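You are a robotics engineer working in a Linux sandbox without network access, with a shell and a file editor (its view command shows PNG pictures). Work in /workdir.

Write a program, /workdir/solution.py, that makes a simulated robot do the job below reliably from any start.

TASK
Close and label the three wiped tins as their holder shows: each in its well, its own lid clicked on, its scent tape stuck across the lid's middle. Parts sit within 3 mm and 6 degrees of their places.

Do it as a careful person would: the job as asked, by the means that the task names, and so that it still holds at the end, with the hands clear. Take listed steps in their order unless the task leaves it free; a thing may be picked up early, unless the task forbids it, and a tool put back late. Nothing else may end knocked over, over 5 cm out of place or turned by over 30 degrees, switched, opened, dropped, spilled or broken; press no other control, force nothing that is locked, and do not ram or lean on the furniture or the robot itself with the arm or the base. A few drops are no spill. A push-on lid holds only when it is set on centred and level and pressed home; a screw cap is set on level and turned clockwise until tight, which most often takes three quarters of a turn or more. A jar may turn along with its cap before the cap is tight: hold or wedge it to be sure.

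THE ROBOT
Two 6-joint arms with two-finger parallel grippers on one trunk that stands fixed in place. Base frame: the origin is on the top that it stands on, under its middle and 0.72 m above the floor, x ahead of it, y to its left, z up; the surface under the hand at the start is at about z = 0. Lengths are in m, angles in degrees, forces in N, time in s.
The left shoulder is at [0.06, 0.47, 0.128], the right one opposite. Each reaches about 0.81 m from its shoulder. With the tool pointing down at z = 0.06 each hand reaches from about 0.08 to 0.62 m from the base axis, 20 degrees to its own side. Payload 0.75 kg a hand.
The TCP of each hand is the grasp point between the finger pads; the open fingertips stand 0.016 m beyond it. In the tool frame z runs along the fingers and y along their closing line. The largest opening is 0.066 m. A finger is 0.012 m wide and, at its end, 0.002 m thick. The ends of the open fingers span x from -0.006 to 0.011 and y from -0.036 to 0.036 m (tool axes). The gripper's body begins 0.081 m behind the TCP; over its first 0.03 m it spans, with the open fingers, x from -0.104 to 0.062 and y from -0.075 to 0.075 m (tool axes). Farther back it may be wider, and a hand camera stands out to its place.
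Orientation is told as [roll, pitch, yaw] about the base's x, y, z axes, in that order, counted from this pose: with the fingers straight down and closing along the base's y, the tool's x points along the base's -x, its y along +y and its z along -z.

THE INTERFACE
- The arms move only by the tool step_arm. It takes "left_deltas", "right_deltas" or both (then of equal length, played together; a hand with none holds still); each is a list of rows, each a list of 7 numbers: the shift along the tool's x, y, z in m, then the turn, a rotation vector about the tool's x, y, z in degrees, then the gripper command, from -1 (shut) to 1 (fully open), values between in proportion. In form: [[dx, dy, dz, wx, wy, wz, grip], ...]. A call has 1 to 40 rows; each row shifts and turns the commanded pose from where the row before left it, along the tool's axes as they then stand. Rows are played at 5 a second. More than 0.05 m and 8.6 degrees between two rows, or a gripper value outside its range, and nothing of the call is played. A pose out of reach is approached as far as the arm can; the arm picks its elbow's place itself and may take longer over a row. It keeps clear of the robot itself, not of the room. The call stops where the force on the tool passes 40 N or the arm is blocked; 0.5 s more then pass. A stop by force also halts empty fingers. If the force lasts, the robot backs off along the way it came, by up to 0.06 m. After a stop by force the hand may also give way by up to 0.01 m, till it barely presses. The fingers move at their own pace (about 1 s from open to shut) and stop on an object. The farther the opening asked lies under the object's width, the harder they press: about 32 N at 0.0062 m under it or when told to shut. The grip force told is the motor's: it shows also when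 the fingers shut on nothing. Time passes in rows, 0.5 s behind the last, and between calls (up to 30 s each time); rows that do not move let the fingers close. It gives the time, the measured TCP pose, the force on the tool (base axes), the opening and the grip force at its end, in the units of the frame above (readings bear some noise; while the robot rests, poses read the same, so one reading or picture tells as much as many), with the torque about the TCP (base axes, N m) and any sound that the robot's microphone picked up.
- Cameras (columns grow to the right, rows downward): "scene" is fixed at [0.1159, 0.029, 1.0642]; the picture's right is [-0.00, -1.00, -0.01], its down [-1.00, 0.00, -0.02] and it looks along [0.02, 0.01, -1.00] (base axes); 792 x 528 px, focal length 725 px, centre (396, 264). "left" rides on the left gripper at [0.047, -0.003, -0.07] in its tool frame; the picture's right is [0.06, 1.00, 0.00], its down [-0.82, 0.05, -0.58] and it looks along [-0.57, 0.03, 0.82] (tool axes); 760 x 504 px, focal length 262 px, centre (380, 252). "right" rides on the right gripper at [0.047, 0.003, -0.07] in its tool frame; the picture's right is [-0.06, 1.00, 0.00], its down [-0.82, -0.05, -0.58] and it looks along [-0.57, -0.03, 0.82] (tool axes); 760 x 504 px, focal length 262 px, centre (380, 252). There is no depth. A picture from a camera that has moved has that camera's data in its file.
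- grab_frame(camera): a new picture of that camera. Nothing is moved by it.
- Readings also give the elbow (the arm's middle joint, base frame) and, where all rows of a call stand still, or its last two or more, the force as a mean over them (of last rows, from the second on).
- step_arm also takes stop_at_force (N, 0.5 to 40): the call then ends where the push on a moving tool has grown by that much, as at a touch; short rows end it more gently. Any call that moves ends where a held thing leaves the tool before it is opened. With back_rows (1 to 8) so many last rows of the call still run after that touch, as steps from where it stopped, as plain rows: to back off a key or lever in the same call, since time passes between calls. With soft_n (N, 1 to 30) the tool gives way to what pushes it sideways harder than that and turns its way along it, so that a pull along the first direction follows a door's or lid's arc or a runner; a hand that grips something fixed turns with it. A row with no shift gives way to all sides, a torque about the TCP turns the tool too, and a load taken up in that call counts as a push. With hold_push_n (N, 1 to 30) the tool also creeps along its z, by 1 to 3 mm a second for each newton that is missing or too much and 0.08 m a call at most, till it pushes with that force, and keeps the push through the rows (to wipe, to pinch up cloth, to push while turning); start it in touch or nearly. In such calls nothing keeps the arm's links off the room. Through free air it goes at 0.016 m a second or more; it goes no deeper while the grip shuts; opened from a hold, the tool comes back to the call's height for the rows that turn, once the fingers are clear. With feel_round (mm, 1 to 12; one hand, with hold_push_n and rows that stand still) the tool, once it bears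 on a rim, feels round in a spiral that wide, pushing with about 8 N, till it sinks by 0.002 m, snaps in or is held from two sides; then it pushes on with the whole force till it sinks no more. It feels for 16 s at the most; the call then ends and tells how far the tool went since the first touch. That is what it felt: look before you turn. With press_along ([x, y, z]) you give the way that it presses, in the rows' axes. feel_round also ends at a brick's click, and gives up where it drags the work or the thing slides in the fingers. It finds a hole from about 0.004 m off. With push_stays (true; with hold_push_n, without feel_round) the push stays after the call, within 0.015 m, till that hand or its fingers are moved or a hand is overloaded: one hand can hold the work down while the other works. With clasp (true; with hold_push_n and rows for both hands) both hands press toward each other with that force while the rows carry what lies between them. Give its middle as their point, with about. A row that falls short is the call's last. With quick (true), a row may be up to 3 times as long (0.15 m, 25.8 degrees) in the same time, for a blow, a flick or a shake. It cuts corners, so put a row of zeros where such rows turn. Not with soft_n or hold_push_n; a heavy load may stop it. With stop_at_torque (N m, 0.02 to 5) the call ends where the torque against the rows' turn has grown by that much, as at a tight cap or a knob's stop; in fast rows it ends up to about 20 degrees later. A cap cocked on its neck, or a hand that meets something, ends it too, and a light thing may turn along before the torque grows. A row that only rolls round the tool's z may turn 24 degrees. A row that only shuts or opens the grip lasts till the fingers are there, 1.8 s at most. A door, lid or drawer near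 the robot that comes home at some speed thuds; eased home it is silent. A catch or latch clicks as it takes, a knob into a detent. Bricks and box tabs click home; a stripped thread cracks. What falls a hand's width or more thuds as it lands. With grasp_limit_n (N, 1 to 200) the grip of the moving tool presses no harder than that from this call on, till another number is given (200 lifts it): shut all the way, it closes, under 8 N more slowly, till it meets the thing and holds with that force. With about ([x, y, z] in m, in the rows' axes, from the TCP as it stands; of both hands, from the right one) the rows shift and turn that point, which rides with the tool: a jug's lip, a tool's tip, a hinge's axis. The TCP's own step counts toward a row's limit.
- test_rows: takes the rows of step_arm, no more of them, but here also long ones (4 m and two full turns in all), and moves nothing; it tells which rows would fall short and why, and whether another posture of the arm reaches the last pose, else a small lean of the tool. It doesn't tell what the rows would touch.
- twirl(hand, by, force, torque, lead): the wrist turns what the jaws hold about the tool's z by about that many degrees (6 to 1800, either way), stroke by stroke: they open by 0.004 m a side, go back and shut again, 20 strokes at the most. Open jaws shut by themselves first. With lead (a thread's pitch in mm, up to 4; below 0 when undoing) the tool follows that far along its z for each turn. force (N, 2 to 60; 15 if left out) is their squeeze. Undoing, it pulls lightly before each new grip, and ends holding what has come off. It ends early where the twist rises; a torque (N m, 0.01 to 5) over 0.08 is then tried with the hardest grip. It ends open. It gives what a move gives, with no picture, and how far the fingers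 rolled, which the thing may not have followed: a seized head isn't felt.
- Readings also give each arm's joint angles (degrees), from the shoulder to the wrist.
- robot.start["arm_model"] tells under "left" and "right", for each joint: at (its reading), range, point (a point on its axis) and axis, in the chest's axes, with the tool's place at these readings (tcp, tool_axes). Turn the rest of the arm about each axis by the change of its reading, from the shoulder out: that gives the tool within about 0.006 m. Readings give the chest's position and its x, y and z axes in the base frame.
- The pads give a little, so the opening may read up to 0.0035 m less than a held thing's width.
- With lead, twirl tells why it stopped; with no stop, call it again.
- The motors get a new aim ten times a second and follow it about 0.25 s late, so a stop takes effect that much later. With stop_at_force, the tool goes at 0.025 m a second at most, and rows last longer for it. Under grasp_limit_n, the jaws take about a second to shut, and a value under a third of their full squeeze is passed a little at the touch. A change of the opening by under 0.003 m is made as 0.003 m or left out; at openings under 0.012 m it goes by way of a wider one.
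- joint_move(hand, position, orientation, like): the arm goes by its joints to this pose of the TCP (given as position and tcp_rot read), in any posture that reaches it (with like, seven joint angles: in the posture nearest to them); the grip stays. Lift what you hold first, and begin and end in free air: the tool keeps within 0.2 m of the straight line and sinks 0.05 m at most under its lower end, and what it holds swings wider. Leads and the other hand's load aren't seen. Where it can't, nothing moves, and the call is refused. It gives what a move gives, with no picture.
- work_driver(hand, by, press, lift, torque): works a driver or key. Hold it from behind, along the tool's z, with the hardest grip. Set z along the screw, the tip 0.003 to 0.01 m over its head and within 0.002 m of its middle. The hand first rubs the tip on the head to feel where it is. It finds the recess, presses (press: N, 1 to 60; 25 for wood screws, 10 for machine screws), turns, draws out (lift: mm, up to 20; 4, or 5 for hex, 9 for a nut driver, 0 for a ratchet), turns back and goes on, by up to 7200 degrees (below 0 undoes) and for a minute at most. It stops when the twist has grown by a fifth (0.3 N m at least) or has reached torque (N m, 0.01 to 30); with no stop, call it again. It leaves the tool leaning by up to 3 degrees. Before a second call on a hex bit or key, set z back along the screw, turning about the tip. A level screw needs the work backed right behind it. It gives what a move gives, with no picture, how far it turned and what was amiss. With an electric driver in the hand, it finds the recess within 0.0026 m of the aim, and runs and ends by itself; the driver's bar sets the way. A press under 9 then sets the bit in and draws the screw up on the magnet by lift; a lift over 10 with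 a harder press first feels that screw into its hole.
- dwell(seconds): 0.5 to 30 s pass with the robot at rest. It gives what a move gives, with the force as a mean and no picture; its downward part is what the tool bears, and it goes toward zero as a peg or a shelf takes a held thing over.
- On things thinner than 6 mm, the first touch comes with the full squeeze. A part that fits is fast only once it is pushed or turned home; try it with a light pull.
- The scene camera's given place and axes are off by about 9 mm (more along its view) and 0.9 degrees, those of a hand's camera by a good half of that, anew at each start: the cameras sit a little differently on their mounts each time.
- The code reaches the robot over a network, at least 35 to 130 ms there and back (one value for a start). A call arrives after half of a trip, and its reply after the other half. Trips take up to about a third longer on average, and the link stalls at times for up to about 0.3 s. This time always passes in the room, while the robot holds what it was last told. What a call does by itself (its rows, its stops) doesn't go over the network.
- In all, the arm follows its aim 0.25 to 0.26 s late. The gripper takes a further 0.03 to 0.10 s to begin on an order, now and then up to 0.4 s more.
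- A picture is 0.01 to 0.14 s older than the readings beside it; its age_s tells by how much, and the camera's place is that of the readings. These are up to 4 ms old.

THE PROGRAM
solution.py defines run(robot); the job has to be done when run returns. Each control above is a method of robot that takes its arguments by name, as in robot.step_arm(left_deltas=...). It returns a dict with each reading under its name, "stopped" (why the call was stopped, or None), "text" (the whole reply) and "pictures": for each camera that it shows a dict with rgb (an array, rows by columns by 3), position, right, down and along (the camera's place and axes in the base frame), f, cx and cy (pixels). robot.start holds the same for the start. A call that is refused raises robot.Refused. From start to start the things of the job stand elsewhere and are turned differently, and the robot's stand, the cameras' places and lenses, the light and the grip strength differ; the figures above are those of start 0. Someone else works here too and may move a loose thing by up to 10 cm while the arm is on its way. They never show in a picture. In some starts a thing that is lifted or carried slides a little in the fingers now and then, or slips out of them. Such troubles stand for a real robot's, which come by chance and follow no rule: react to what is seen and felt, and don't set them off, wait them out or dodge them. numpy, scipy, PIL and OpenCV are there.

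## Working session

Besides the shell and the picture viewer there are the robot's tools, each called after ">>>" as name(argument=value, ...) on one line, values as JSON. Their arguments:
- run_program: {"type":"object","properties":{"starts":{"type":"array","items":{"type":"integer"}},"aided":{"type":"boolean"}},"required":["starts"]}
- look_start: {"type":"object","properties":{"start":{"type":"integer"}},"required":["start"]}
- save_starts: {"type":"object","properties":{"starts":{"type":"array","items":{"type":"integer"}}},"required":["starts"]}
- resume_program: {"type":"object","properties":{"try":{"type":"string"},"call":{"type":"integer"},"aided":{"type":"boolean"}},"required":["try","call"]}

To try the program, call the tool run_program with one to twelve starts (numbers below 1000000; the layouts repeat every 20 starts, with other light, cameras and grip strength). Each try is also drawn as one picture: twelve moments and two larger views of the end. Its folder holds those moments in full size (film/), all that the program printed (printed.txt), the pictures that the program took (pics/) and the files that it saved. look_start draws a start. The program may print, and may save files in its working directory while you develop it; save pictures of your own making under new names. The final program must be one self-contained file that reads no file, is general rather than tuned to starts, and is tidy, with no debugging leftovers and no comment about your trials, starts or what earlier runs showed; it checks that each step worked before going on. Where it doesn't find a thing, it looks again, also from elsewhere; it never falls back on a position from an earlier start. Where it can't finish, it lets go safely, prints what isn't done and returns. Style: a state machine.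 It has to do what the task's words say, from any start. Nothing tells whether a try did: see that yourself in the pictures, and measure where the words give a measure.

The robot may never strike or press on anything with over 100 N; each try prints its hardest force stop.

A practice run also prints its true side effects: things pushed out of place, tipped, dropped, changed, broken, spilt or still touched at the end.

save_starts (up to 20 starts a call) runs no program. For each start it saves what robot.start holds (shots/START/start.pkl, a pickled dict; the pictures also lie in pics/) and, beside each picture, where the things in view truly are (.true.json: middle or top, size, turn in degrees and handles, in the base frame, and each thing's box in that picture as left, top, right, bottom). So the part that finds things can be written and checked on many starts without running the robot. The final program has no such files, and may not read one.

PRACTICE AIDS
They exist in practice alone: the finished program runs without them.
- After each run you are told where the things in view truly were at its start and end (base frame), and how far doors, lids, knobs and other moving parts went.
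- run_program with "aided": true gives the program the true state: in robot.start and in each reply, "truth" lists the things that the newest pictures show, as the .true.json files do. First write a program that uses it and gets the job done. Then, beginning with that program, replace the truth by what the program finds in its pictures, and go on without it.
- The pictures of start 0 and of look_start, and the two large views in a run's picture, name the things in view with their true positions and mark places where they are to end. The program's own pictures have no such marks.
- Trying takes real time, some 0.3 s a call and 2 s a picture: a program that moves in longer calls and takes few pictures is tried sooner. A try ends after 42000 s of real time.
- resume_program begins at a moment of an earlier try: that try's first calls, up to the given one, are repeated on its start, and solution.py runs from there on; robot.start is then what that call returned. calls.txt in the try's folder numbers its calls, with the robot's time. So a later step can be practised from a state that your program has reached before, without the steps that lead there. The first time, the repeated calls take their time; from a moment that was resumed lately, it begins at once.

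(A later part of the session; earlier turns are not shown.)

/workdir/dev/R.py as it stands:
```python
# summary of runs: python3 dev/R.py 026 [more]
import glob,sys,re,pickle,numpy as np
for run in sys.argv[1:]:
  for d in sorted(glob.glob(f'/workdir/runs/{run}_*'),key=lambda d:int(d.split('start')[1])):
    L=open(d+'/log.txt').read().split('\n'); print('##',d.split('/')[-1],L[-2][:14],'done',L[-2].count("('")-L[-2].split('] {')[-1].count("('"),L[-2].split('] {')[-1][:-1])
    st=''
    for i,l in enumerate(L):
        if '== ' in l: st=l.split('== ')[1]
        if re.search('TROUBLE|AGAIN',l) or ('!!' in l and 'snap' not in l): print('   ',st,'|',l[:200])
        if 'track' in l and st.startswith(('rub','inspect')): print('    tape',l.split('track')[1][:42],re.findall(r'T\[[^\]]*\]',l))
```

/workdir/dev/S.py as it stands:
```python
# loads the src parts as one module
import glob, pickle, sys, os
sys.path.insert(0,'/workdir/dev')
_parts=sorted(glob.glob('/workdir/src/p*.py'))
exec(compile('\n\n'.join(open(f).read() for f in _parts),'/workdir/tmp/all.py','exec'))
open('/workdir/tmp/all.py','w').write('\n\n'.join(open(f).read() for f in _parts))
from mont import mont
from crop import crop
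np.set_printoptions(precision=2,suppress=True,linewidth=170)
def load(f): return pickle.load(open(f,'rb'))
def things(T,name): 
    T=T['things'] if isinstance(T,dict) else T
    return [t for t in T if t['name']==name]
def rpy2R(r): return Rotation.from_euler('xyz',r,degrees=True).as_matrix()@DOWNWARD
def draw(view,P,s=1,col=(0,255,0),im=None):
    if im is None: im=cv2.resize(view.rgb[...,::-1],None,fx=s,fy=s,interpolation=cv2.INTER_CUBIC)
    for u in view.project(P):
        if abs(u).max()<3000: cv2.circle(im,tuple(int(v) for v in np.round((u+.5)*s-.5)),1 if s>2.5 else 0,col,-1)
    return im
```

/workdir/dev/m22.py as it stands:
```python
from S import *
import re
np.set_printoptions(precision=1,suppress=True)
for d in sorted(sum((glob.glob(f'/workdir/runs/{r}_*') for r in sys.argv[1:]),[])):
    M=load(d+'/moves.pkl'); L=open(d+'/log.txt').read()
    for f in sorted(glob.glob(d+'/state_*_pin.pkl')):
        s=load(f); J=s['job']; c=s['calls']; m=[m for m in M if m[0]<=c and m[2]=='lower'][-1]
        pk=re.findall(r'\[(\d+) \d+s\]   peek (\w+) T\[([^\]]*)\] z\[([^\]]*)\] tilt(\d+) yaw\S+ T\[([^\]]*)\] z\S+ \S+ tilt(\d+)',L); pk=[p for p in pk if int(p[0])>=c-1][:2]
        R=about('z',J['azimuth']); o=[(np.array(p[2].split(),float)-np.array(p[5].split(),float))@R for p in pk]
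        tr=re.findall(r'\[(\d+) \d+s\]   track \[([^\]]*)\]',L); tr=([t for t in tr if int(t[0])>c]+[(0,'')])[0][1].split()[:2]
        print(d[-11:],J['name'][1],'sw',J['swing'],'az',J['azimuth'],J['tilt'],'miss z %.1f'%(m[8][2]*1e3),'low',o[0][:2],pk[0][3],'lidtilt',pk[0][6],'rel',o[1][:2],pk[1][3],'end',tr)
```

>>> run_program(starts=[101,106,107,108,110,111,112,113,114,115,116,119], aided=true)

```text
start 101: the program ran to its end; ended at 613 s after 457 calls; force stops 0; side effects: none; picture: runs/043_start101/film.png
truly, at the start (base frame, m): tin holder middle [0.256, 0.071, 0.011], turned -82.0 degrees; wiped tin middle [0.329, 0.396, 0.023], turned -94.0 degrees; scent tape middle [0.244, -0.202, 0.07], turned 8.0 degrees; wiped tin middle [0.323, 0.32, 0.023], turned -94.0 degrees; scent tape middle [0.236, -0.106, 0.07], turned 1.0 degrees; wiped tin middle [0.335, 0.472, 0.023], turned -94.0 degrees; scent tape middle [0.24, -0.154, 0.07], turned 6.0 degrees; push lid middle [0.243, 0.326, 0.01], turned -94.0 degrees; push lid middle [0.255, 0.478, 0.01], turned -94.0 degrees; push lid middle [0.249, 0.402, 0.01], turned -94.0 degrees; tape block middle [0.267, -0.152, 0.035], turned -85.0 degrees; crumpled tissue middle [0.355, 0.224, 0.009], its own corners [[0.328, 0.26, 0.006], [0.334, 0.197, 0.0], [0.382, 0.194, 0.0], [0.376, 0.249, 0.001]], 61% lying open; paper tissue middle [0.415, -0.087, 0.0], its own corners [[0.343, -0.073, 0.0], [0.397, -0.158, 0.0], [0.487, -0.101, 0.0], [0.433, -0.016, 0.0]], 100% lying open; scale power button middle [0.457, 0.067, 0.024], slid to -0.0 (shut 0.0, open 0.001); scale tare button middle [0.46, 0.05, 0.024], slid to -0.0 (shut 0.0, open 0.001); scale light button middle [0.462, 0.033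, 0.024], slid to -0.0 (shut 0.0, open 0.001)
truly, at the end (base frame, m): tin holder middle [0.257, 0.069, 0.011], turned -83.0 degrees; wiped tin middle [0.26, 0.149, 0.029], turned -108.0 degrees; scent tape middle [0.26, 0.15, 0.05], turned 72.0 degrees; wiped tin middle [0.27, 0.07, 0.029], turned -141.0 degrees; scent tape middle [0.27, 0.07, 0.05], turned 46.0 degrees; wiped tin middle [0.281, -0.01, 0.029], turned -140.0 degrees; scent tape middle [0.279, -0.009, 0.05], turned 46.0 degrees; push lid middle [0.26, 0.149, 0.044], turned -106.0 degrees; push lid middle [0.27, 0.07, 0.044], turned -108.0 degrees; push lid middle [0.281, -0.01, 0.044], turned -142.0 degrees; enamel tray middle [0.289, 0.399, 0.005], turned -95.0 degrees; fresh tissue middle [0.329, -0.4, 0.001], its own corners [[0.281, -0.345, 0.001], [0.27, -0.444, 0.0], [0.373, -0.455, 0.0], [0.382, -0.355, 0.0]], 100% lying open; probe thermometer middle [0.501, 0.43, 0.009], turned 22.0 degrees; spoon middle [0.34, -0.285, 0.009], turned 6.0 degrees; crumpled tissue middle [0.355, 0.224, 0.009], its own corners [[0.328, 0.26, 0.006], [0.334, 0.197, 0.0], [0.382, 0.194, 0.0], [0.376, 0.249, 0.001]], 61% lying open; tin lid middle [0.454, 0.346, 0.006], turned -90.0 degrees
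truly, parts that move: scale power button slides from 0 (shut) to 1 (open) mm: -0 at the start, -0 to -0 on the way, -0 at the end; scale tare button slides from 0 (shut) to 1 (open) mm: -0 at the start, -0 to -0 on the way, -0 at the end; scale light button slides from 0 (shut) to 1 (open) mm: -0 at the start, -0 to -0 on the way, -0 at the end; lighter button slides from 0 (shut) to 4 (open) mm: -0 at the start, -0 to -0 on the way, -0 at the end; thermometer power button slides from 0 (shut) to 1 (open) mm: -0 at the start, -0 to -0 on the way, -0 at the end; thermometer hold button slides from 0 (shut) to 1 (open) mm: -0 at the start, -0 to -0 on the way, -0 at the end

start 106: the program ran to its end; ended at 587 s after 455 calls; force stops 0; side effects: none; picture: runs/043_start106/film.png
truly, at the start (base frame, m): tin holder middle [0.256, 0.119, 0.011], turned -91.0 degrees; wiped tin middle [0.334, 0.402, 0.023], turned -85.0 degrees; scent tape middle [0.209, -0.175, 0.07], turned -21.0 degrees; wiped tin middle [0.341, 0.326, 0.023], turned -85.0 degrees; scent tape middle [0.248, -0.087, 0.07], turned -28.0 degrees; wiped tin middle [0.327, 0.478, 0.023], turned -85.0 degrees; scent tape middle [0.228, -0.131, 0.07], turned -23.0 degrees; push lid middle [0.261, 0.319, 0.01], turned -85.0 degrees; push lid middle [0.247, 0.47, 0.01], turned -85.0 degrees; push lid middle [0.254, 0.395, 0.01], turned -85.0 degrees; crumpled tissue middle [0.355, 0.224, 0.009], its own corners [[0.328, 0.26, 0.006], [0.334, 0.197, 0.0], [0.382, 0.194, 0.0], [0.376, 0.249, 0.001]], 61% lying open; lighter middle [0.444, 0.268, 0.006], turned -60.0 degrees; lighter button middle [0.467, 0.24, 0.006], slid to -0.0 (shut 0.0, open 0.004); tape block middle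 [0.253, -0.142, 0.035], turned -114.0 degrees; wooden stick middle [0.536, 0.228, 0.046], turned -148.0 degrees; paper tissue middle [0.415, -0.087, 0.0], its own corners [[0.343, -0.074, 0.0], [0.397, -0.158, 0.0], [0.487, -0.101, 0.0], [0.433, -0.017, 0.0]], 100% lying open
truly, at the end (base frame, m): tin holder middle [0.256, 0.118, 0.011], turned -91.0 degrees; wiped tin middle [0.272, 0.199, 0.029], turned -90.0 degrees; scent tape middle [0.272, 0.199, 0.05], turned 73.0 degrees; wiped tin middle [0.27, 0.118, 0.029], turned -125.0 degrees; scent tape middle [0.271, 0.118, 0.05], turned 89.0 degrees; wiped tin middle [0.268, 0.038, 0.029], turned -131.0 degrees; scent tape middle [0.268, 0.038, 0.05], turned 91.0 degrees; push lid middle [0.272, 0.199, 0.044], turned -105.0 degrees; push lid middle [0.27, 0.118, 0.044], turned -112.0 degrees; push lid middle [0.268, 0.038, 0.044], turned -130.0 degrees; enamel tray middle [0.294, 0.398, 0.005], turned -85.0 degrees; fresh tissue middle [0.329, -0.4, 0.001], its own corners [[0.28, -0.345, 0.001], [0.27, -0.444, 0.0], [0.373, -0.455, 0.0], [0.382, -0.356, 0.0]], 100% lying open; spoon middle [0.34, -0.285, 0.009], turned 6.0 degrees; probe thermometer middle [0.501, 0.43, 0.009], turned 22.0 degrees; crumpled tissue middle [0.355, 0.224, 0.009], its own corners [[0.328, 0.26, 0.006], [0.334, 0.197, 0.0], [0.382, 0.194, 0.0], [0.376, 0.249, 0.001]], 61% lying open; tin lid middle [0.495, -0.4, 0.049], turned -50.0 degrees
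truly, parts that move: lighter button slides from 0 (shut) to 4 (open) mm: -0 at the start, -0 to -0 on the way, -0 at the end; scale power button slides from 0 (shut) to 1 (open) mm: -0 at the start, -0 to -0 on the way, -0 at the end; scale tare button slides from 0 (shut) to 1 (open) mm: -0 at the start, -0 to -0 on the way, -0 at the end; scale light button slides from 0 (shut) to 1 (open) mm: -0 at the start, -0 to -0 on the way, -0 at the end; thermometer power button slides from 0 (shut) to 1 (open) mm: -0 at the start, -0 to -0 on the way, -0 at the end; thermometer hold button slides from 0 (shut) to 1 (open) mm: -0 at the start, -0 to -0 on the way, -0 at the end

start 107: the program ran to its end; ended at 642 s after 480 calls; force stops 0; side effects: none; picture: runs/043_start107/film.png
truly, at the start (base frame, m): tin holder middle [0.21, 0.055, 0.011], turned -90.0 degrees; wiped tin middle [0.293, 0.337, 0.023], turned -91.0 degrees; scent tape middle [0.201, -0.215, 0.07], turned -1.0 degrees; wiped tin middle [0.292, 0.261, 0.023], turned -91.0 degrees; scent tape middle [0.207, -0.119, 0.07], turned -8.0 degrees; wiped tin middle [0.294, 0.413, 0.023], turned -91.0 degrees; scent tape middle [0.204, -0.167, 0.07], turned -3.0 degrees; push lid middle [0.212, 0.262, 0.01], turned -91.0 degrees; push lid middle [0.214, 0.414, 0.01], turned -91.0 degrees; push lid middle [0.213, 0.338, 0.01], turned -91.0 degrees; tape block middle [0.232, -0.169, 0.035], turned -94.0 degrees; crumpled tissue middle [0.305, 0.174, 0.009], its own corners [[0.278, 0.21, 0.006], [0.284, 0.147, 0.0], [0.332, 0.144, 0.0], [0.326, 0.199, 0.001]], 61% lying open; paper tissue middle [0.365, -0.137, 0.0], its own corners [[0.293, -0.124, 0.0], [0.347, -0.208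, 0.0], [0.436, -0.151, 0.0], [0.383, -0.067, 0.0]], 100% lying open; wooden stick middle [0.484, 0.103, 0.046], turned -108.0 degrees; wooden stick middle [0.486, 0.178, 0.046], turned -148.0 degrees; scale light button middle [0.412, -0.017, 0.024], slid to -0.0 (shut 0.0, open 0.001)
truly, at the end (base frame, m): tin holder middle [0.211, 0.054, 0.011], turned -90.0 degrees; wiped tin middle [0.225, 0.134, 0.029], turned -107.0 degrees; scent tape middle [0.224, 0.136, 0.05], turned 90.0 degrees; wiped tin middle [0.225, 0.054, 0.029], turned -139.0 degrees; scent tape middle [0.226, 0.053, 0.05], turned 90.0 degrees; wiped tin middle [0.225, -0.026, 0.029], turned -145.0 degrees; scent tape middle [0.224, -0.025, 0.05], turned 91.0 degrees; push lid middle [0.225, 0.134, 0.044], turned -108.0 degrees; push lid middle [0.225, 0.054, 0.044], turned -111.0 degrees; push lid middle [0.225, -0.026, 0.044], turned -143.0 degrees; fresh tissue middle [0.279, -0.45, 0.001], its own corners [[0.23, -0.395, 0.001], [0.22, -0.494, 0.0], [0.323, -0.505, 0.0], [0.332, -0.406, 0.0]], 100% lying open; enamel tray middle [0.253, 0.337, 0.005], turned -91.0 degrees; spoon middle [0.29, -0.335, 0.009], turned 6.0 degrees; tin lid middle [0.445, -0.45, 0.049], turned -50.0 degrees; probe thermometer middle [0.451, 0.38, 0.009], turned 22.0 degrees; empty tin middle [0.445, -0.45, 0.027], turned -50.0 degrees
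truly, parts that move: scale light button slides from 0 (shut) to 1 (open) mm: -0 at the start, -0 to -0 on the way, -0 at the end; scale power button slides from 0 (shut) to 1 (open) mm: -0 at the start, -0 to -0 on the way, -0 at the end; scale tare button slides from 0 (shut) to 1 (open) mm: -0 at the start, -0 to -0 on the way, -0 at the end; lighter button slides from 0 (shut) to 4 (open) mm: -0 at the start, -0 to -0 on the way, -0 at the end; thermometer power button slides from 0 (shut) to 1 (open) mm: -0 at the start, -0 to -0 on the way, -0 at the end; thermometer hold button slides from 0 (shut) to 1 (open) mm: -0 at the start, -0 to -0 on the way, -0 at the end

start 108: the program ran to its end; ended at 638 s after 475 calls; force stops 0; side effects: none; picture: runs/043_start108/film.png
truly, at the start (base frame, m): tin holder middle [0.207, 0.065, 0.011], turned -88.0 degrees; wiped tin middle [0.294, 0.353, 0.023], turned -89.0 degrees; scent tape middle [0.209, -0.256, 0.07], turned 6.0 degrees; wiped tin middle [0.295, 0.277, 0.023], turned -89.0 degrees; scent tape middle [0.204, -0.16, 0.07], turned -1.0 degrees; wiped tin middle [0.293, 0.429, 0.023], turned -89.0 degrees; scent tape middle [0.206, -0.208, 0.07], turned 4.0 degrees; push lid middle [0.215, 0.276, 0.01], turned -89.0 degrees; push lid middle [0.213, 0.428, 0.01], turned -89.0 degrees; push lid middle [0.214, 0.352, 0.01], turned -89.0 degrees; crumpled tissue middle [0.305, 0.174, 0.009], its own corners [[0.278, 0.21, 0.006], [0.284, 0.147, 0.0], [0.332, 0.144, 0.0], [0.326, 0.199, 0.001]], 61% lying open; lighter middle [0.394, 0.218, 0.006], turned -60.0 degrees; lighter button middle [0.417, 0.19, 0.006], slid to -0.0 (shut 0.0, open 0.004); wooden stick middle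 [0.484, 0.103, 0.046], turned -108.0 degrees; wooden stick middle [0.486, 0.178, 0.046], turned -148.0 degrees; scale power button middle [0.407, 0.017, 0.024], slid to -0.0 (shut 0.0, open 0.001)
truly, at the end (base frame, m): tin holder middle [0.208, 0.064, 0.011], turned -88.0 degrees; wiped tin middle [0.219, 0.145, 0.029], turned -108.0 degrees; scent tape middle [0.218, 0.145, 0.05], turned 88.0 degrees; wiped tin middle [0.221, 0.065, 0.029], turned -144.0 degrees; scent tape middle [0.221, 0.066, 0.05], turned 90.0 degrees; wiped tin middle [0.224, -0.016, 0.029], turned -147.0 degrees; scent tape middle [0.223, -0.014, 0.05], turned 90.0 degrees; push lid middle [0.219, 0.145, 0.044], turned -110.0 degrees; push lid middle [0.221, 0.065, 0.044], turned -130.0 degrees; push lid middle [0.224, -0.016, 0.044], turned -146.0 degrees; fresh tissue middle [0.279, -0.45, 0.001], its own corners [[0.23, -0.395, 0.001], [0.22, -0.494, 0.0], [0.323, -0.505, 0.0], [0.332, -0.406, 0.0]], 100% lying open; enamel tray middle [0.254, 0.352, 0.005], turned -89.0 degrees; spoon middle [0.29, -0.335, 0.009], turned 6.0 degrees; tin lid middle [0.445, -0.45, 0.049], turned -50.0 degrees; probe thermometer middle [0.451, 0.38, 0.009], turned 22.0 degrees; empty tin middle [0.445, -0.45, 0.027], turned -50.0 degrees
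truly, parts that move: lighter button slides from 0 (shut) to 4 (open) mm: -0 at the start, -0 to -0 on the way, -0 at the end; scale power button slides from 0 (shut) to 1 (open) mm: -0 at the start, -0 to -0 on the way, -0 at the end; scale tare button slides from 0 (shut) to 1 (open) mm: -0 at the start, -0 to -0 on the way, -0 at the end; scale light button slides from 0 (shut) to 1 (open) mm: -0 at the start, -0 to -0 on the way, -0 at the end; thermometer power button slides from 0 (shut) to 1 (open) mm: -0 at the start, -0 to -0 on the way, -0 at the end; thermometer hold button slides from 0 (shut) to 1 (open) mm: -0 at the start, -0 to -0 on the way, -0 at the end

start 110: the program ran to its end; ended at 702 s after 509 calls; force stops 0; side effects: none; picture: runs/043_start110/film.png
truly, at the start (base frame, m): tin holder middle [0.256, 0.076, 0.011], turned 176.0 degrees; wiped tin middle [0.335, 0.409, 0.023], turned -97.0 degrees; scent tape middle [0.24, -0.177, 0.07], turned -10.0 degrees; wiped tin middle [0.326, 0.334, 0.023], turned -97.0 degrees; scent tape middle [0.261, -0.083, 0.07], turned -17.0 degrees; wiped tin middle [0.344, 0.485, 0.023], turned -97.0 degrees; scent tape middle [0.25, -0.13, 0.07], turned -12.0 degrees; push lid middle [0.246, 0.343, 0.01], turned -97.0 degrees; push lid middle [0.265, 0.494, 0.01], turned -97.0 degrees; push lid middle [0.256, 0.419, 0.01], turned -97.0 degrees; tape block middle [0.277, -0.136, 0.035], turned -103.0 degrees; paper tissue middle [0.415, -0.087, 0.0], its own corners [[0.343, -0.074, 0.0], [0.397, -0.158, 0.0], [0.487, -0.101, 0.0], [0.433, -0.017, 0.0]], 100% lying open; scale light button middle [0.462, 0.033, 0.024], slid to -0.0 (shut 0.0, open 0.001); scale tare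 button middle [0.46, 0.05, 0.024], slid to -0.0 (shut 0.0, open 0.001); rag middle [0.5, -0.025, 0.009], its own corners [[0.454, 0.008, 0.005], [0.473, -0.056, 0.001], [0.539, -0.059, 0.005], [0.538, 0.007, 0.006]], 56% lying open; scale power button middle [0.457, 0.067, 0.024], slid to -0.0 (shut 0.0, open 0.001)
truly, at the end (base frame, m): tin holder middle [0.256, 0.075, 0.011], turned 175.0 degrees; wiped tin middle [0.335, 0.054, 0.029], turned -96.0 degrees; scent tape middle [0.334, 0.054, 0.05], turned 25.0 degrees; wiped tin middle [0.256, 0.062, 0.029], turned -143.0 degrees; scent tape middle [0.256, 0.063, 0.05], turned 74.0 degrees; wiped tin middle [0.176, 0.068, 0.029], turned -155.0 degrees; scent tape middle [0.175, 0.068, 0.05], turned 91.0 degrees; push lid middle [0.335, 0.054, 0.044], turned -109.0 degrees; push lid middle [0.256, 0.062, 0.044], turned -117.0 degrees; push lid middle [0.176, 0.068, 0.044], turned -155.0 degrees; enamel tray middle [0.295, 0.414, 0.005], turned -97.0 degrees; fresh tissue middle [0.329, -0.4, 0.001], its own corners [[0.28, -0.345, 0.001], [0.27, -0.444, 0.0], [0.373, -0.455, 0.0], [0.382, -0.356, 0.0]], 100% lying open; spoon middle [0.34, -0.285, 0.009], turned 6.0 degrees; tin lid middle [0.495, -0.4, 0.049], turned -50.0 degrees; probe thermometer middle [0.501, 0.43, 0.009], turned 22.0 degrees; crumpled tissue middle [0.355, 0.224, 0.009], its own corners [[0.328, 0.26, 0.006], [0.334, 0.197, 0.0], [0.382, 0.194, 0.0], [0.376, 0.249, 0.001]], 61% lying open
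truly, parts that move: scale light button slides from 0 (shut) to 1 (open) mm: -0 at the start, -0 to -0 on the way, -0 at the end; scale tare button slides from 0 (shut) to 1 (open) mm: -0 at the start, -0 to -0 on the way, -0 at the end; scale power button slides from 0 (shut) to 1 (open) mm: -0 at the start, -0 to -0 on the way, -0 at the end; lighter button slides from 0 (shut) to 4 (open) mm: -0 at the start, -0 to -0 on the way, -0 at the end; thermometer power button slides from 0 (shut) to 1 (open) mm: -0 at the start, -0 to -0 on the way, -0 at the end; thermometer hold button slides from 0 (shut) to 1 (open) mm: -0 at the start, -0 to -0 on the way, -0 at the end

start 111: the program ran to its end; ended at 600 s after 452 calls; force stops 0; side effects: none; picture: runs/043_start111/film.png
truly, at the start (base frame, m): tin holder middle [0.212, 0.04, 0.011], turned 7.0 degrees; wiped tin middle [0.294, 0.344, 0.023], turned -88.0 degrees; scent tape middle [0.203, -0.235, 0.07], turned 8.0 degrees; wiped tin middle [0.297, 0.268, 0.023], turned -88.0 degrees; scent tape middle [0.196, -0.139, 0.07], turned 1.0 degrees; wiped tin middle [0.291, 0.42, 0.023], turned -88.0 degrees; scent tape middle [0.199, -0.187, 0.07], turned 6.0 degrees; push lid middle [0.217, 0.266, 0.01], turned -88.0 degrees; push lid middle [0.211, 0.417, 0.01], turned -88.0 degrees; push lid middle [0.214, 0.342, 0.01], turned -88.0 degrees; crumpled tissue middle [0.305, 0.174, 0.009], its own corners [[0.278, 0.21, 0.006], [0.284, 0.147, 0.0], [0.332, 0.144, 0.0], [0.326, 0.199, 0.001]], 61% lying open; scale power button middle [0.407, 0.017, 0.024], slid to -0.0 (shut 0.0, open 0.001); wooden stick middle [0.484, 0.103, 0.046], turned -108.0 degrees; scale tare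 button middle [0.41, 0.0, 0.024], slid to -0.0 (shut 0.0, open 0.001); tape block middle [0.227, -0.185, 0.035], turned -85.0 degrees; wooden stick middle [0.486, 0.178, 0.046], turned -148.0 degrees
truly, at the end (base frame, m): tin holder middle [0.212, 0.039, 0.011], turned 7.0 degrees; scent tape middle [0.133, 0.041, 0.05], turned 88.0 degrees; wiped tin middle [0.212, 0.052, 0.029], turned -145.0 degrees; scent tape middle [0.212, 0.053, 0.05], turned 92.0 degrees; wiped tin middle [0.291, 0.061, 0.029], turned -131.0 degrees; scent tape middle [0.291, 0.061, 0.05], turned 61.0 degrees; push lid middle [0.132, 0.041, 0.044], turned -123.0 degrees; push lid middle [0.212, 0.052, 0.044], turned -137.0 degrees; push lid middle [0.291, 0.061, 0.044], turned -131.0 degrees; fresh tissue middle [0.279, -0.45, 0.001], its own corners [[0.23, -0.395, 0.001], [0.22, -0.494, 0.0], [0.323, -0.505, 0.0], [0.332, -0.406, 0.0]], 100% lying open; enamel tray middle [0.254, 0.343, 0.005], turned -88.0 degrees; spoon middle [0.29, -0.335, 0.009], turned 6.0 degrees; tin lid middle [0.445, -0.45, 0.049], turned -50.0 degrees; probe thermometer middle [0.451, 0.38, 0.009], turned 22.0 degrees; empty tin middle [0.445, -0.45, 0.027], turned -50.0 degrees; saucepan middle [0.38, 0.57, 0.065], turned -102.0 degrees
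truly, parts that move: scale power button slides from 0 (shut) to 1 (open) mm: -0 at the start, -0 to -0 on the way, -0 at the end; scale tare button slides from 0 (shut) to 1 (open) mm: -0 at the start, -0 to -0 on the way, -0 at the end; thermometer power button slides from 0 (shut) to 1 (open) mm: -0 at the start, -0 to -0 on the way, -0 at the end; scale light button slides from 0 (shut) to 1 (open) mm: -0 at the start, -0 to -0 on the way, -0 at the end; thermometer hold button slides from 0 (shut) to 1 (open) mm: -0 at the start, -0 to -0 on the way, -0 at the end; lighter button slides from 0 (shut) to 4 (open) mm: -0 at the start, -0 to -0 on the way, -0 at the end

start 112: the program ran to its end; ended at 603 s after 478 calls; force stops 0; side effects: none; picture: runs/043_start112/film.png
truly, at the start (base frame, m): tin holder middle [0.21, 0.055, 0.011], turned -90.0 degrees; wiped tin middle [0.293, 0.367, 0.023], turned -88.0 degrees; scent tape middle [0.215, -0.218, 0.07], turned 2.0 degrees; wiped tin middle [0.295, 0.291, 0.023], turned -88.0 degrees; scent tape middle [0.217, -0.122, 0.07], turned -5.0 degrees; wiped tin middle [0.29, 0.443, 0.023], turned -88.0 degrees; scent tape middle [0.216, -0.17, 0.07], turned 0.0 degrees; push lid middle [0.215, 0.288, 0.01], turned -88.0 degrees; push lid middle [0.21, 0.439, 0.01], turned -88.0 degrees; push lid middle [0.213, 0.364, 0.01], turned -88.0 degrees; wooden stick middle [0.486, 0.178, 0.046], turned -148.0 degrees; lighter middle [0.394, 0.218, 0.006], turned -60.0 degrees; lighter button middle [0.417, 0.19, 0.006], slid to -0.0 (shut 0.0, open 0.004); crumpled tissue middle [0.305, 0.174, 0.009], its own corners [[0.278, 0.21, 0.006], [0.284, 0.147, 0.0], [0.332, 0.144, 0.0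], [0.326, 0.199, 0.001]], 61% lying open; wooden stick middle [0.484, 0.103, 0.046], turned -108.0 degrees; plastic bowl middle [0.478, 0.175, 0.022], turned -90.0 degrees
truly, at the end (base frame, m): tin holder middle [0.21, 0.054, 0.011], turned -90.0 degrees; wiped tin middle [0.224, 0.134, 0.029], turned -104.0 degrees; scent tape middle [0.223, 0.135, 0.05], turned 91.0 degrees; wiped tin middle [0.224, 0.054, 0.029], turned -140.0 degrees; scent tape middle [0.224, 0.054, 0.05], turned 91.0 degrees; wiped tin middle [0.223, -0.027, 0.029], turned -142.0 degrees; scent tape middle [0.223, -0.026, 0.05], turned 46.0 degrees; push lid middle [0.224, 0.134, 0.044], turned -106.0 degrees; push lid middle [0.224, 0.054, 0.044], turned -125.0 degrees; push lid middle [0.223, -0.027, 0.044], turned -142.0 degrees; fresh tissue middle [0.279, -0.45, 0.001], its own corners [[0.23, -0.395, 0.001], [0.22, -0.494, 0.0], [0.323, -0.505, 0.0], [0.332, -0.406, 0.0]], 100% lying open; enamel tray middle [0.253, 0.365, 0.005], turned -88.0 degrees; spoon middle [0.29, -0.335, 0.009], turned 6.0 degrees; tin lid middle [0.445, -0.45, 0.049], turned -50.0 degrees; probe thermometer middle [0.451, 0.38, 0.009], turned 22.0 degrees; empty tin middle [0.445, -0.45, 0.027], turned -50.0 degrees
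truly, parts that move: lighter button slides from 0 (shut) to 4 (open) mm: -0 at the start, -0 to -0 on the way, -0 at the end; thermometer power button slides from 0 (shut) to 1 (open) mm: -0 at the start, -0 to -0 on the way, -0 at the end; scale power button slides from 0 (shut) to 1 (open) mm: -0 at the start, -0 to -0 on the way, -0 at the end; scale tare button slides from 0 (shut) to 1 (open) mm: -0 at the start, -0 to -0 on the way, -0 at the end; scale light button slides from 0 (shut) to 1 (open) mm: -0 at the start, -0 to -0 on the way, -0 at the end; thermometer hold button slides from 0 (shut) to 1 (open) mm: -0 at the start, -0 to -0 on the way, -0 at the end

start 113: the program ran to its end; ended at 599 s after 475 calls; force stops 0; side effects: none; picture: runs/043_start113/film.png
truly, at the start (base frame, m): tin holder middle [0.205, 0.064, 0.011], turned -93.0 degrees; wiped tin middle [0.281, 0.357, 0.023], turned -93.0 degrees; scent tape middle [0.201, -0.212, 0.07], turned 0.0 degrees; wiped tin middle [0.277, 0.281, 0.023], turned -93.0 degrees; scent tape middle [0.206, -0.116, 0.07], turned -7.0 degrees; wiped tin middle [0.286, 0.433, 0.023], turned -93.0 degrees; scent tape middle [0.204, -0.164, 0.07], turned -2.0 degrees; push lid middle [0.197, 0.286, 0.01], turned -93.0 degrees; push lid middle [0.206, 0.438, 0.01], turned -93.0 degrees; push lid middle [0.202, 0.362, 0.01], turned -93.0 degrees; tape block middle [0.231, -0.166, 0.035], turned -93.0 degrees; paper tissue middle [0.365, -0.137, 0.0], its own corners [[0.293, -0.124, 0.0], [0.347, -0.208, 0.0], [0.436, -0.151, 0.0], [0.383, -0.067, 0.0]], 100% lying open; scale light button middle [0.412, -0.017, 0.024], slid to -0.0 (shut 0.0, open 0.001); rag middle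 [0.45, -0.075, 0.009], its own corners [[0.404, -0.042, 0.005], [0.423, -0.106, 0.001], [0.489, -0.109, 0.005], [0.488, -0.043, 0.006]], 56% lying open; steel pitcher middle [0.511, -0.169, 0.05], turned -55.0 degrees; scale tare button middle [0.41, 0.0, 0.024], slid to -0.0 (shut 0.0, open 0.001)
truly, at the end (base frame, m): tin holder middle [0.205, 0.064, 0.011], turned -93.0 degrees; wiped tin middle [0.223, 0.143, 0.029], turned -95.0 degrees; scent tape middle [0.223, 0.144, 0.05], turned 91.0 degrees; wiped tin middle [0.219, 0.064, 0.029], turned -147.0 degrees; scent tape middle [0.219, 0.064, 0.05], turned 92.0 degrees; wiped tin middle [0.214, -0.018, 0.029], turned -147.0 degrees; scent tape middle [0.213, -0.017, 0.05], turned 92.0 degrees; push lid middle [0.223, 0.143, 0.044], turned -107.0 degrees; push lid middle [0.219, 0.064, 0.044], turned -159.0 degrees; push lid middle [0.214, -0.018, 0.044], turned -157.0 degrees; fresh tissue middle [0.279, -0.45, 0.001], its own corners [[0.23, -0.395, 0.001], [0.22, -0.494, 0.0], [0.323, -0.505, 0.0], [0.332, -0.406, 0.0]], 100% lying open; enamel tray middle [0.242, 0.36, 0.005], turned -93.0 degrees; spoon middle [0.29, -0.335, 0.009], turned 6.0 degrees; tin lid middle [0.445, -0.45, 0.049], turned -50.0 degrees; probe thermometer middle [0.451, 0.38, 0.009], turned 22.0 degrees; empty tin middle [0.445, -0.45, 0.027], turned -50.0 degrees
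truly, parts that move: scale light button slides from 0 (shut) to 1 (open) mm: -0 at the start, -0 to -0 on the way, -0 at the end; scale tare button slides from 0 (shut) to 1 (open) mm: -0 at the start, -0 to -0 on the way, -0 at the end; scale power button slides from 0 (shut) to 1 (open) mm: -0 at the start, -0 to -0 on the way, -0 at the end; lighter button slides from 0 (shut) to 4 (open) mm: -0 at the start, -0 to -0 on the way, -0 at the end; thermometer power button slides from 0 (shut) to 1 (open) mm: -0 at the start, -0 to -0 on the way, -0 at the end; thermometer hold button slides from 0 (shut) to 1 (open) mm: -0 at the start, -0 to -0 on the way, -0 at the end

start 114: the program ran to its end; ended at 644 s after 511 calls; force stops 0; side effects: none; picture: runs/043_start114/film.png
truly, at the start (base frame, m): tin holder middle [0.21, 0.105, 0.011], turned -90.0 degrees; wiped tin middle [0.284, 0.391, 0.023], turned -94.0 degrees; scent tape middle [0.223, -0.17, 0.07], turned 10.0 degrees; wiped tin middle [0.28, 0.315, 0.023], turned -94.0 degrees; scent tape middle [0.211, -0.075, 0.07], turned 3.0 degrees; wiped tin middle [0.289, 0.466, 0.023], turned -94.0 degrees; scent tape middle [0.217, -0.123, 0.07], turned 8.0 degrees; push lid middle [0.2, 0.32, 0.01], turned -94.0 degrees; push lid middle [0.209, 0.472, 0.01], turned -94.0 degrees; push lid middle [0.205, 0.396, 0.01], turned -94.0 degrees; tape block middle [0.244, -0.119, 0.035], turned -83.0 degrees; paper tissue middle [0.365, -0.087, 0.0], its own corners [[0.293, -0.074, 0.0], [0.347, -0.158, 0.0], [0.437, -0.101, 0.0], [0.383, -0.017, 0.0]], 100% lying open; scale light button middle [0.412, 0.033, 0.024], slid to -0.0 (shut 0.0, open 0.001); steel pitcher middle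 [0.511, -0.119, 0.05], turned -55.0 degrees; rag middle [0.45, -0.025, 0.009], its own corners [[0.404, 0.008, 0.005], [0.423, -0.056, 0.001], [0.489, -0.059, 0.005], [0.488, 0.007, 0.006]], 56% lying open; scale tare button middle [0.41, 0.05, 0.024], slid to -0.0 (shut 0.0, open 0.001)
truly, at the end (base frame, m): tin holder middle [0.211, 0.104, 0.011], turned -90.0 degrees; wiped tin middle [0.224, 0.183, 0.029], turned -89.0 degrees; scent tape middle [0.223, 0.183, 0.05], turned 92.0 degrees; wiped tin middle [0.223, 0.103, 0.029], turned -136.0 degrees; scent tape middle [0.223, 0.103, 0.05], turned 89.0 degrees; wiped tin middle [0.223, 0.023, 0.029], turned -145.0 degrees; scent tape middle [0.223, 0.025, 0.05], turned 90.0 degrees; push lid middle [0.224, 0.183, 0.044], turned -105.0 degrees; push lid middle [0.223, 0.103, 0.044], turned -157.0 degrees; push lid middle [0.223, 0.023, 0.044], turned -146.0 degrees; enamel tray middle [0.244, 0.393, 0.005], turned -94.0 degrees; fresh tissue middle [0.279, -0.4, 0.001], its own corners [[0.23, -0.345, 0.001], [0.22, -0.444, 0.0], [0.323, -0.455, 0.0], [0.332, -0.356, 0.0]], 100% lying open; probe thermometer middle [0.451, 0.43, 0.009], turned 22.0 degrees; tin lid middle [0.445, -0.4, 0.049], turned -50.0 degrees; spoon middle [0.29, -0.285, 0.009], turned 6.0 degrees; tin lid middle [0.405, 0.346, 0.006], turned -90.0 degrees
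truly, parts that move: scale light button slides from 0 (shut) to 1 (open) mm: -0 at the start, -0 to -0 on the way, -0 at the end; scale tare button slides from 0 (shut) to 1 (open) mm: -0 at the start, -0 to -0 on the way, -0 at the end; scale power button slides from 0 (shut) to 1 (open) mm: -0 at the start, -0 to -0 on the way, -0 at the end; lighter button slides from 0 (shut) to 4 (open) mm: -0 at the start, -0 to -0 on the way, -0 at the end; thermometer power button slides from 0 (shut) to 1 (open) mm: -0 at the start, -0 to -0 on the way, -0 at the end; thermometer hold button slides from 0 (shut) to 1 (open) mm: -0 at the start, -0 to -0 on the way, -0 at the end

start 115: the program ran to its end; ended at 621 s after 476 calls; force stops 0; side effects: none; picture: runs/043_start115/film.png
truly, at the start (base frame, m): tin holder middle [0.262, 0.14, 0.011], turned -90.0 degrees; wiped tin middle [0.336, 0.419, 0.023], turned -83.0 degrees; scent tape middle [0.248, -0.171, 0.07], turned 7.0 degrees; wiped tin middle [0.345, 0.344, 0.023], turned -83.0 degrees; scent tape middle [0.24, -0.075, 0.07], turned 0.0 degrees; wiped tin middle [0.327, 0.495, 0.023], turned -83.0 degrees; scent tape middle [0.244, -0.123, 0.07], turned 5.0 degrees; push lid middle [0.265, 0.334, 0.01], turned -83.0 degrees; push lid middle [0.247, 0.485, 0.01], turned -83.0 degrees; push lid middle [0.256, 0.409, 0.01], turned -83.0 degrees; thermometer power button middle [0.431, 0.402, 0.018], slid to -0.0 (shut 0.0, open 0.001); tape block middle [0.272, -0.121, 0.035], turned -86.0 degrees; tin lid middle [0.52, 0.329, 0.031], turned -88.0 degrees; probe thermometer middle [0.501, 0.43, 0.009], turned 22.0 degrees; tin lid middle [0.454, 0.346, 0.006], turned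 -90.0 degrees; scale light button middle [0.462, 0.033, 0.024], slid to -0.0 (shut 0.0, open 0.001)
truly, at the end (base frame, m): tin holder middle [0.262, 0.14, 0.011], turned -90.0 degrees; wiped tin middle [0.275, 0.218, 0.029], turned -85.0 degrees; scent tape middle [0.275, 0.219, 0.05], turned 60.0 degrees; wiped tin middle [0.274, 0.139, 0.029], turned -126.0 degrees; scent tape middle [0.275, 0.139, 0.05], turned 44.0 degrees; wiped tin middle [0.274, 0.059, 0.029], turned -128.0 degrees; scent tape middle [0.274, 0.059, 0.05], turned 45.0 degrees; push lid middle [0.275, 0.218, 0.044], turned -102.0 degrees; push lid middle [0.274, 0.139, 0.044], turned -109.0 degrees; push lid middle [0.274, 0.059, 0.044], turned -127.0 degrees; enamel tray middle [0.296, 0.414, 0.005], turned -83.0 degrees; fresh tissue middle [0.329, -0.4, 0.001], its own corners [[0.281, -0.345, 0.001], [0.27, -0.444, 0.0], [0.373, -0.455, 0.0], [0.382, -0.355, 0.0]], 100% lying open; spoon middle [0.34, -0.285, 0.009], turned 6.0 degrees; probe thermometer middle [0.501, 0.43, 0.009], turned 22.0 degrees; tin lid middle [0.495, -0.4, 0.049], turned -50.0 degrees; crumpled tissue middle [0.355, 0.224, 0.009], its own corners [[0.328, 0.26, 0.006], [0.334, 0.197, 0.0], [0.382, 0.194, 0.0], [0.376, 0.249, 0.001]], 61% lying open
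truly, parts that move: thermometer power button slides from 0 (shut) to 1 (open) mm: -0 at the start, -0 to -0 on the way, -0 at the end; scale light button slides from 0 (shut) to 1 (open) mm: -0 at the start, -0 to -0 on the way, -0 at the end; scale power button slides from 0 (shut) to 1 (open) mm: -0 at the start, -0 to -0 on the way, -0 at the end; scale tare button slides from 0 (shut) to 1 (open) mm: -0 at the start, -0 to -0 on the way, -0 at the end; lighter button slides from 0 (shut) to 4 (open) mm: -0 at the start, -0 to -0 on the way, -0 at the end; thermometer hold button slides from 0 (shut) to 1 (open) mm: -0 at the start, -0 to -0 on the way, -0 at the end

start 116: the program ran to its end; ended at 612 s after 452 calls; force stops 0; side effects: none; picture: runs/043_start116/film.png
truly, at the start (base frame, m): tin holder middle [0.259, 0.078, 0.011], turned -85.0 degrees; wiped tin middle [0.33, 0.408, 0.023], turned -85.0 degrees; scent tape middle [0.262, -0.211, 0.07], turned 10.0 degrees; wiped tin middle [0.336, 0.332, 0.023], turned -85.0 degrees; scent tape middle [0.25, -0.116, 0.07], turned 3.0 degrees; wiped tin middle [0.324, 0.483, 0.023], turned -85.0 degrees; scent tape middle [0.256, -0.164, 0.07], turned 8.0 degrees; push lid middle [0.257, 0.326, 0.01], turned -85.0 degrees; push lid middle [0.245, 0.477, 0.01], turned -85.0 degrees; push lid middle [0.251, 0.401, 0.01], turned -85.0 degrees; tape block middle [0.283, -0.16, 0.035], turned -83.0 degrees; paper tissue middle [0.415, -0.087, 0.0], its own corners [[0.343, -0.073, 0.0], [0.397, -0.158, 0.0], [0.487, -0.101, 0.0], [0.433, -0.016, 0.0]], 100% lying open; spoon middle [0.34, -0.285, 0.009], turned 6.0 degrees; crumpled tissue middle [0.355, 0.224, 0.009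], its own corners [[0.328, 0.26, 0.006], [0.334, 0.197, 0.0], [0.382, 0.194, 0.0], [0.376, 0.249, 0.001]], 61% lying open; steel pitcher middle [0.561, -0.119, 0.05], turned -55.0 degrees; rag middle [0.5, -0.025, 0.009], its own corners [[0.454, 0.008, 0.005], [0.473, -0.056, 0.001], [0.539, -0.059, 0.005], [0.538, 0.007, 0.006]], 56% lying open
truly, at the end (base frame, m): tin holder middle [0.26, 0.077, 0.011], turned -85.0 degrees; scent tape middle [0.266, 0.157, 0.05], turned 60.0 degrees; scent tape middle [0.273, 0.077, 0.05], turned 46.0 degrees; wiped tin middle [0.28, -0.003, 0.029], turned -133.0 degrees; scent tape middle [0.28, -0.003, 0.05], turned 47.0 degrees; push lid middle [0.266, 0.157, 0.044], turned -111.0 degrees; push lid middle [0.272, 0.077, 0.044], turned -114.0 degrees; push lid middle [0.28, -0.003, 0.044], turned -132.0 degrees; enamel tray middle [0.291, 0.405, 0.005], turned -85.0 degrees; fresh tissue middle [0.329, -0.4, 0.001], its own corners [[0.281, -0.345, 0.001], [0.27, -0.444, 0.0], [0.373, -0.455, 0.0], [0.382, -0.355, 0.0]], 100% lying open; spoon middle [0.34, -0.285, 0.009], turned 6.0 degrees; probe thermometer middle [0.501, 0.43, 0.009], turned 22.0 degrees; crumpled tissue middle [0.355, 0.224, 0.009], its own corners [[0.328, 0.26, 0.006], [0.334, 0.197, 0.0], [0.382, 0.194, 0.0], [0.376, 0.249, 0.001]], 61% lying open; tin lid middle [0.495, -0.4, 0.049], turned -50.0 degrees; tin lid middle [0.454, 0.346, 0.006], turned -90.0 degrees; lighter middle [0.444, 0.268, 0.006], turned -60.0 degrees
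truly, parts that move: scale power button slides from 0 (shut) to 1 (open) mm: -0 at the start, -0 to -0 on the way, -0 at the end; scale tare button slides from 0 (shut) to 1 (open) mm: -0 at the start, -0 to -0 on the way, -0 at the end; scale light button slides from 0 (shut) to 1 (open) mm: -0 at the start, -0 to -0 on the way, -0 at the end; lighter button slides from 0 (shut) to 4 (open) mm: -0 at the start, -0 to -0 on the way, -0 at the end; thermometer power button slides from 0 (shut) to 1 (open) mm: -0 at the start, -0 to -0 on the way, -0 at the end; thermometer hold button slides from 0 (shut) to 1 (open) mm: -0 at the start, -0 to -0 on the way, -0 at the end

start 119: the program ran to its end; ended at 670 s after 524 calls; force stops 0; side effects: none; picture: runs/043_start119/film.png
truly, at the start (base frame, m): tin holder middle [0.262, 0.056, 0.011], turned -87.0 degrees; wiped tin middle [0.341, 0.344, 0.023], turned -86.0 degrees; scent tape middle [0.277, -0.26, 0.07], turned 9.0 degrees; wiped tin middle [0.346, 0.268, 0.023], turned -86.0 degrees; scent tape middle [0.267, -0.164, 0.07], turned 2.0 degrees; wiped tin middle [0.335, 0.42, 0.023], turned -86.0 degrees; scent tape middle [0.272, -0.212, 0.07], turned 7.0 degrees; push lid middle [0.267, 0.262, 0.01], turned -86.0 degrees; push lid middle [0.256, 0.414, 0.01], turned -86.0 degrees; push lid middle [0.261, 0.338, 0.01], turned -86.0 degrees; tape block middle [0.299, -0.209, 0.035], turned -84.0 degrees; crumpled tissue middle [0.355, 0.174, 0.009], its own corners [[0.328, 0.21, 0.006], [0.334, 0.147, 0.0], [0.382, 0.144, 0.0], [0.376, 0.199, 0.001]], 61% lying open; paper tissue middle [0.415, -0.137, 0.0], its own corners [[0.343, -0.124, 0.0], [0.397, -0.208,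 0.0], [0.486, -0.151, 0.0], [0.433, -0.067, 0.0]], 100% lying open; spoon middle [0.34, -0.335, 0.009], turned 6.0 degrees; lighter middle [0.444, 0.218, 0.006], turned -60.0 degrees; lighter button middle [0.467, 0.19, 0.006], slid to -0.0 (shut 0.0, open 0.004)
truly, at the end (base frame, m): tin holder middle [0.262, 0.055, 0.011], turned -87.0 degrees; wiped tin middle [0.271, 0.135, 0.029], turned -97.0 degrees; scent tape middle [0.271, 0.135, 0.05], turned 43.0 degrees; wiped tin middle [0.274, 0.055, 0.029], turned -131.0 degrees; scent tape middle [0.275, 0.054, 0.051], turned 45.0 degrees; wiped tin middle [0.279, -0.025, 0.029], turned -139.0 degrees; scent tape middle [0.279, -0.025, 0.05], turned 29.0 degrees; push lid middle [0.271, 0.135, 0.044], turned -99.0 degrees; push lid middle [0.275, 0.055, 0.045], turned -107.0 degrees; push lid middle [0.279, -0.025, 0.044], turned -135.0 degrees; fresh tissue middle [0.329, -0.45, 0.001], its own corners [[0.28, -0.395, 0.001], [0.27, -0.494, 0.0], [0.373, -0.505, 0.0], [0.382, -0.406, 0.0]], 100% lying open; enamel tray middle [0.301, 0.341, 0.005], turned -86.0 degrees; spoon middle [0.34, -0.335, 0.009], turned 6.0 degrees; tape block middle [0.301, -0.209, 0.035], turned -84.0 degrees; tin lid middle [0.495, -0.45, 0.049], turned -50.0 degrees; probe thermometer middle [0.501, 0.38, 0.009], turned 22.0 degrees
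truly, parts that move: lighter button slides from 0 (shut) to 4 (open) mm: -0 at the start, -0 to -0 on the way, -0 at the end; scale power button slides from 0 (shut) to 1 (open) mm: -0 at the start, -0 to -0 on the way, -0 at the end; scale tare button slides from 0 (shut) to 1 (open) mm: -0 at the start, -0 to -0 on the way, -0 at the end; scale light button slides from 0 (shut) to 1 (open) mm: -0 at the start, -0 to -0 on the way, -0 at the end; thermometer power button slides from 0 (shut) to 1 (open) mm: -0 at the start, -0 to -0 on the way, -0 at the end; thermometer hold button slides from 0 (shut) to 1 (open) mm: -0 at the start, -0 to -0 on the way, -0 at the end
```

```bash
cd /workdir; python3 dev/R.py 043 | grep -v "^    tape"; cd dev; python3 m22.py 043 | awk '{print $1,$2,$6,$7,$(NF-1),$NF}' | tr -d "[]'," | paste - - -; cat ../runs/043_*/printed.txt; grep -c find_again ../runs/04[03]*/log.txt | tr '\n' ' '
```

```text
## 043_start101 [457 613s] end done 9 
## 043_start106 [455 587s] end done 9 
## 043_start107 [480 642s] end done 9 
## 043_start108 [475 638s] end done 9 
## 043_start110 [509 702s] end done 9 
## 043_start111 [452 600s] end done 9 
## 043_start112 [478 603s] end done 9 
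## 043_start113 [475 599s] end done 9 
## 043_start114 [511 644s] end done 9 
## 043_start115 [476 621s] end done 9 
## 043_start116 [452 612s] end done 9 
## 043_start119 [524 670s] end done 9 
43_start101 0 75 52 0.4 0.	43_start101 1 45 52 0.2 -0.1	43_start101 2 45 45 -0.6 1.
43_start106 0 75 45 0.3 -0.2	43_start106 1 90 52 0.5 -0.9	43_start106 2 90 52 0. 0.2
43_start107 0 90 45 1.3 0.6	43_start107 1 90 52 -0.1 -1.	43_start107 2 90 52 0.2 0.2
43_start108 0 90 52 0.5 0.8	43_start108 1 90 52 0.8 0.7	43_start108 2 90 52 1.1 0.6
43_start110 0 30 45 -1.3 0.3	43_start110 1 75 52 1.5 0.6	43_start110 2 90 45 0.3 0.3
43_start111 0 90 45 -0.2 -1.6	43_start111 1 90 52 0.8 -0.1	43_start111 2 60 52 -0.3 -0.6
43_start112 0 90 52 0.6 1.	43_start112 1 90 52 0.2 0.4	43_start112 2 45 45 0.4 0.1
43_start113 0 90 52 0.6 0.	43_start113 1 90 52 0.3 -0.2	43_start113 2 90 52 -0.1 0.6
43_start114 0 90 45 0.3 0.9	43_start114 1 90 52 0.2 -0.2	43_start114 2 90 52 1.1 -0.6
43_start115 0 60 45 0.1 -0.2	43_start115 1 45 45 0.2 -0.2	43_start115 2 45 45 -0.2 0.
43_start116 0 60 45 0.2 -0.6	43_start116 1 45 52 0.2 -0.3	43_start116 2 45 45 -0.4 -0.3
43_start119 0 45 45 0.3 0.2	43_start119 1 45 45 -0.3 -0.5	43_start119 2 30 45 0.2 -0.7
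../runs/040_start100/log.txt:9 ../runs/040_start102/log.txt:0 ../runs/040_start103/log.txt:0 ../runs/040_start104/log.txt:0 ../runs/040_start105/log.txt:0 ../runs/040_start109/log.txt:0 ../runs/040_start117/log.txt:0 ../runs/040_start118/log.txt:0 ../runs/043_start101/log.txt:0 ../runs/043_start106/log.txt:0 ../runs/043_start107/log.txt:0 ../runs/043_start108/log.txt:0 ../runs/043_start110/log.txt:0 ../runs/043_start111/log.txt:0 ../runs/043_start112/log.txt:0 ../runs/043_start113/log.txt:0 ../runs/043_start114/log.txt:0 ../runs/043_start115/log.txt:0 ../runs/043_start116/log.txt:0 ../runs/043_start119/log.txt:9 
```

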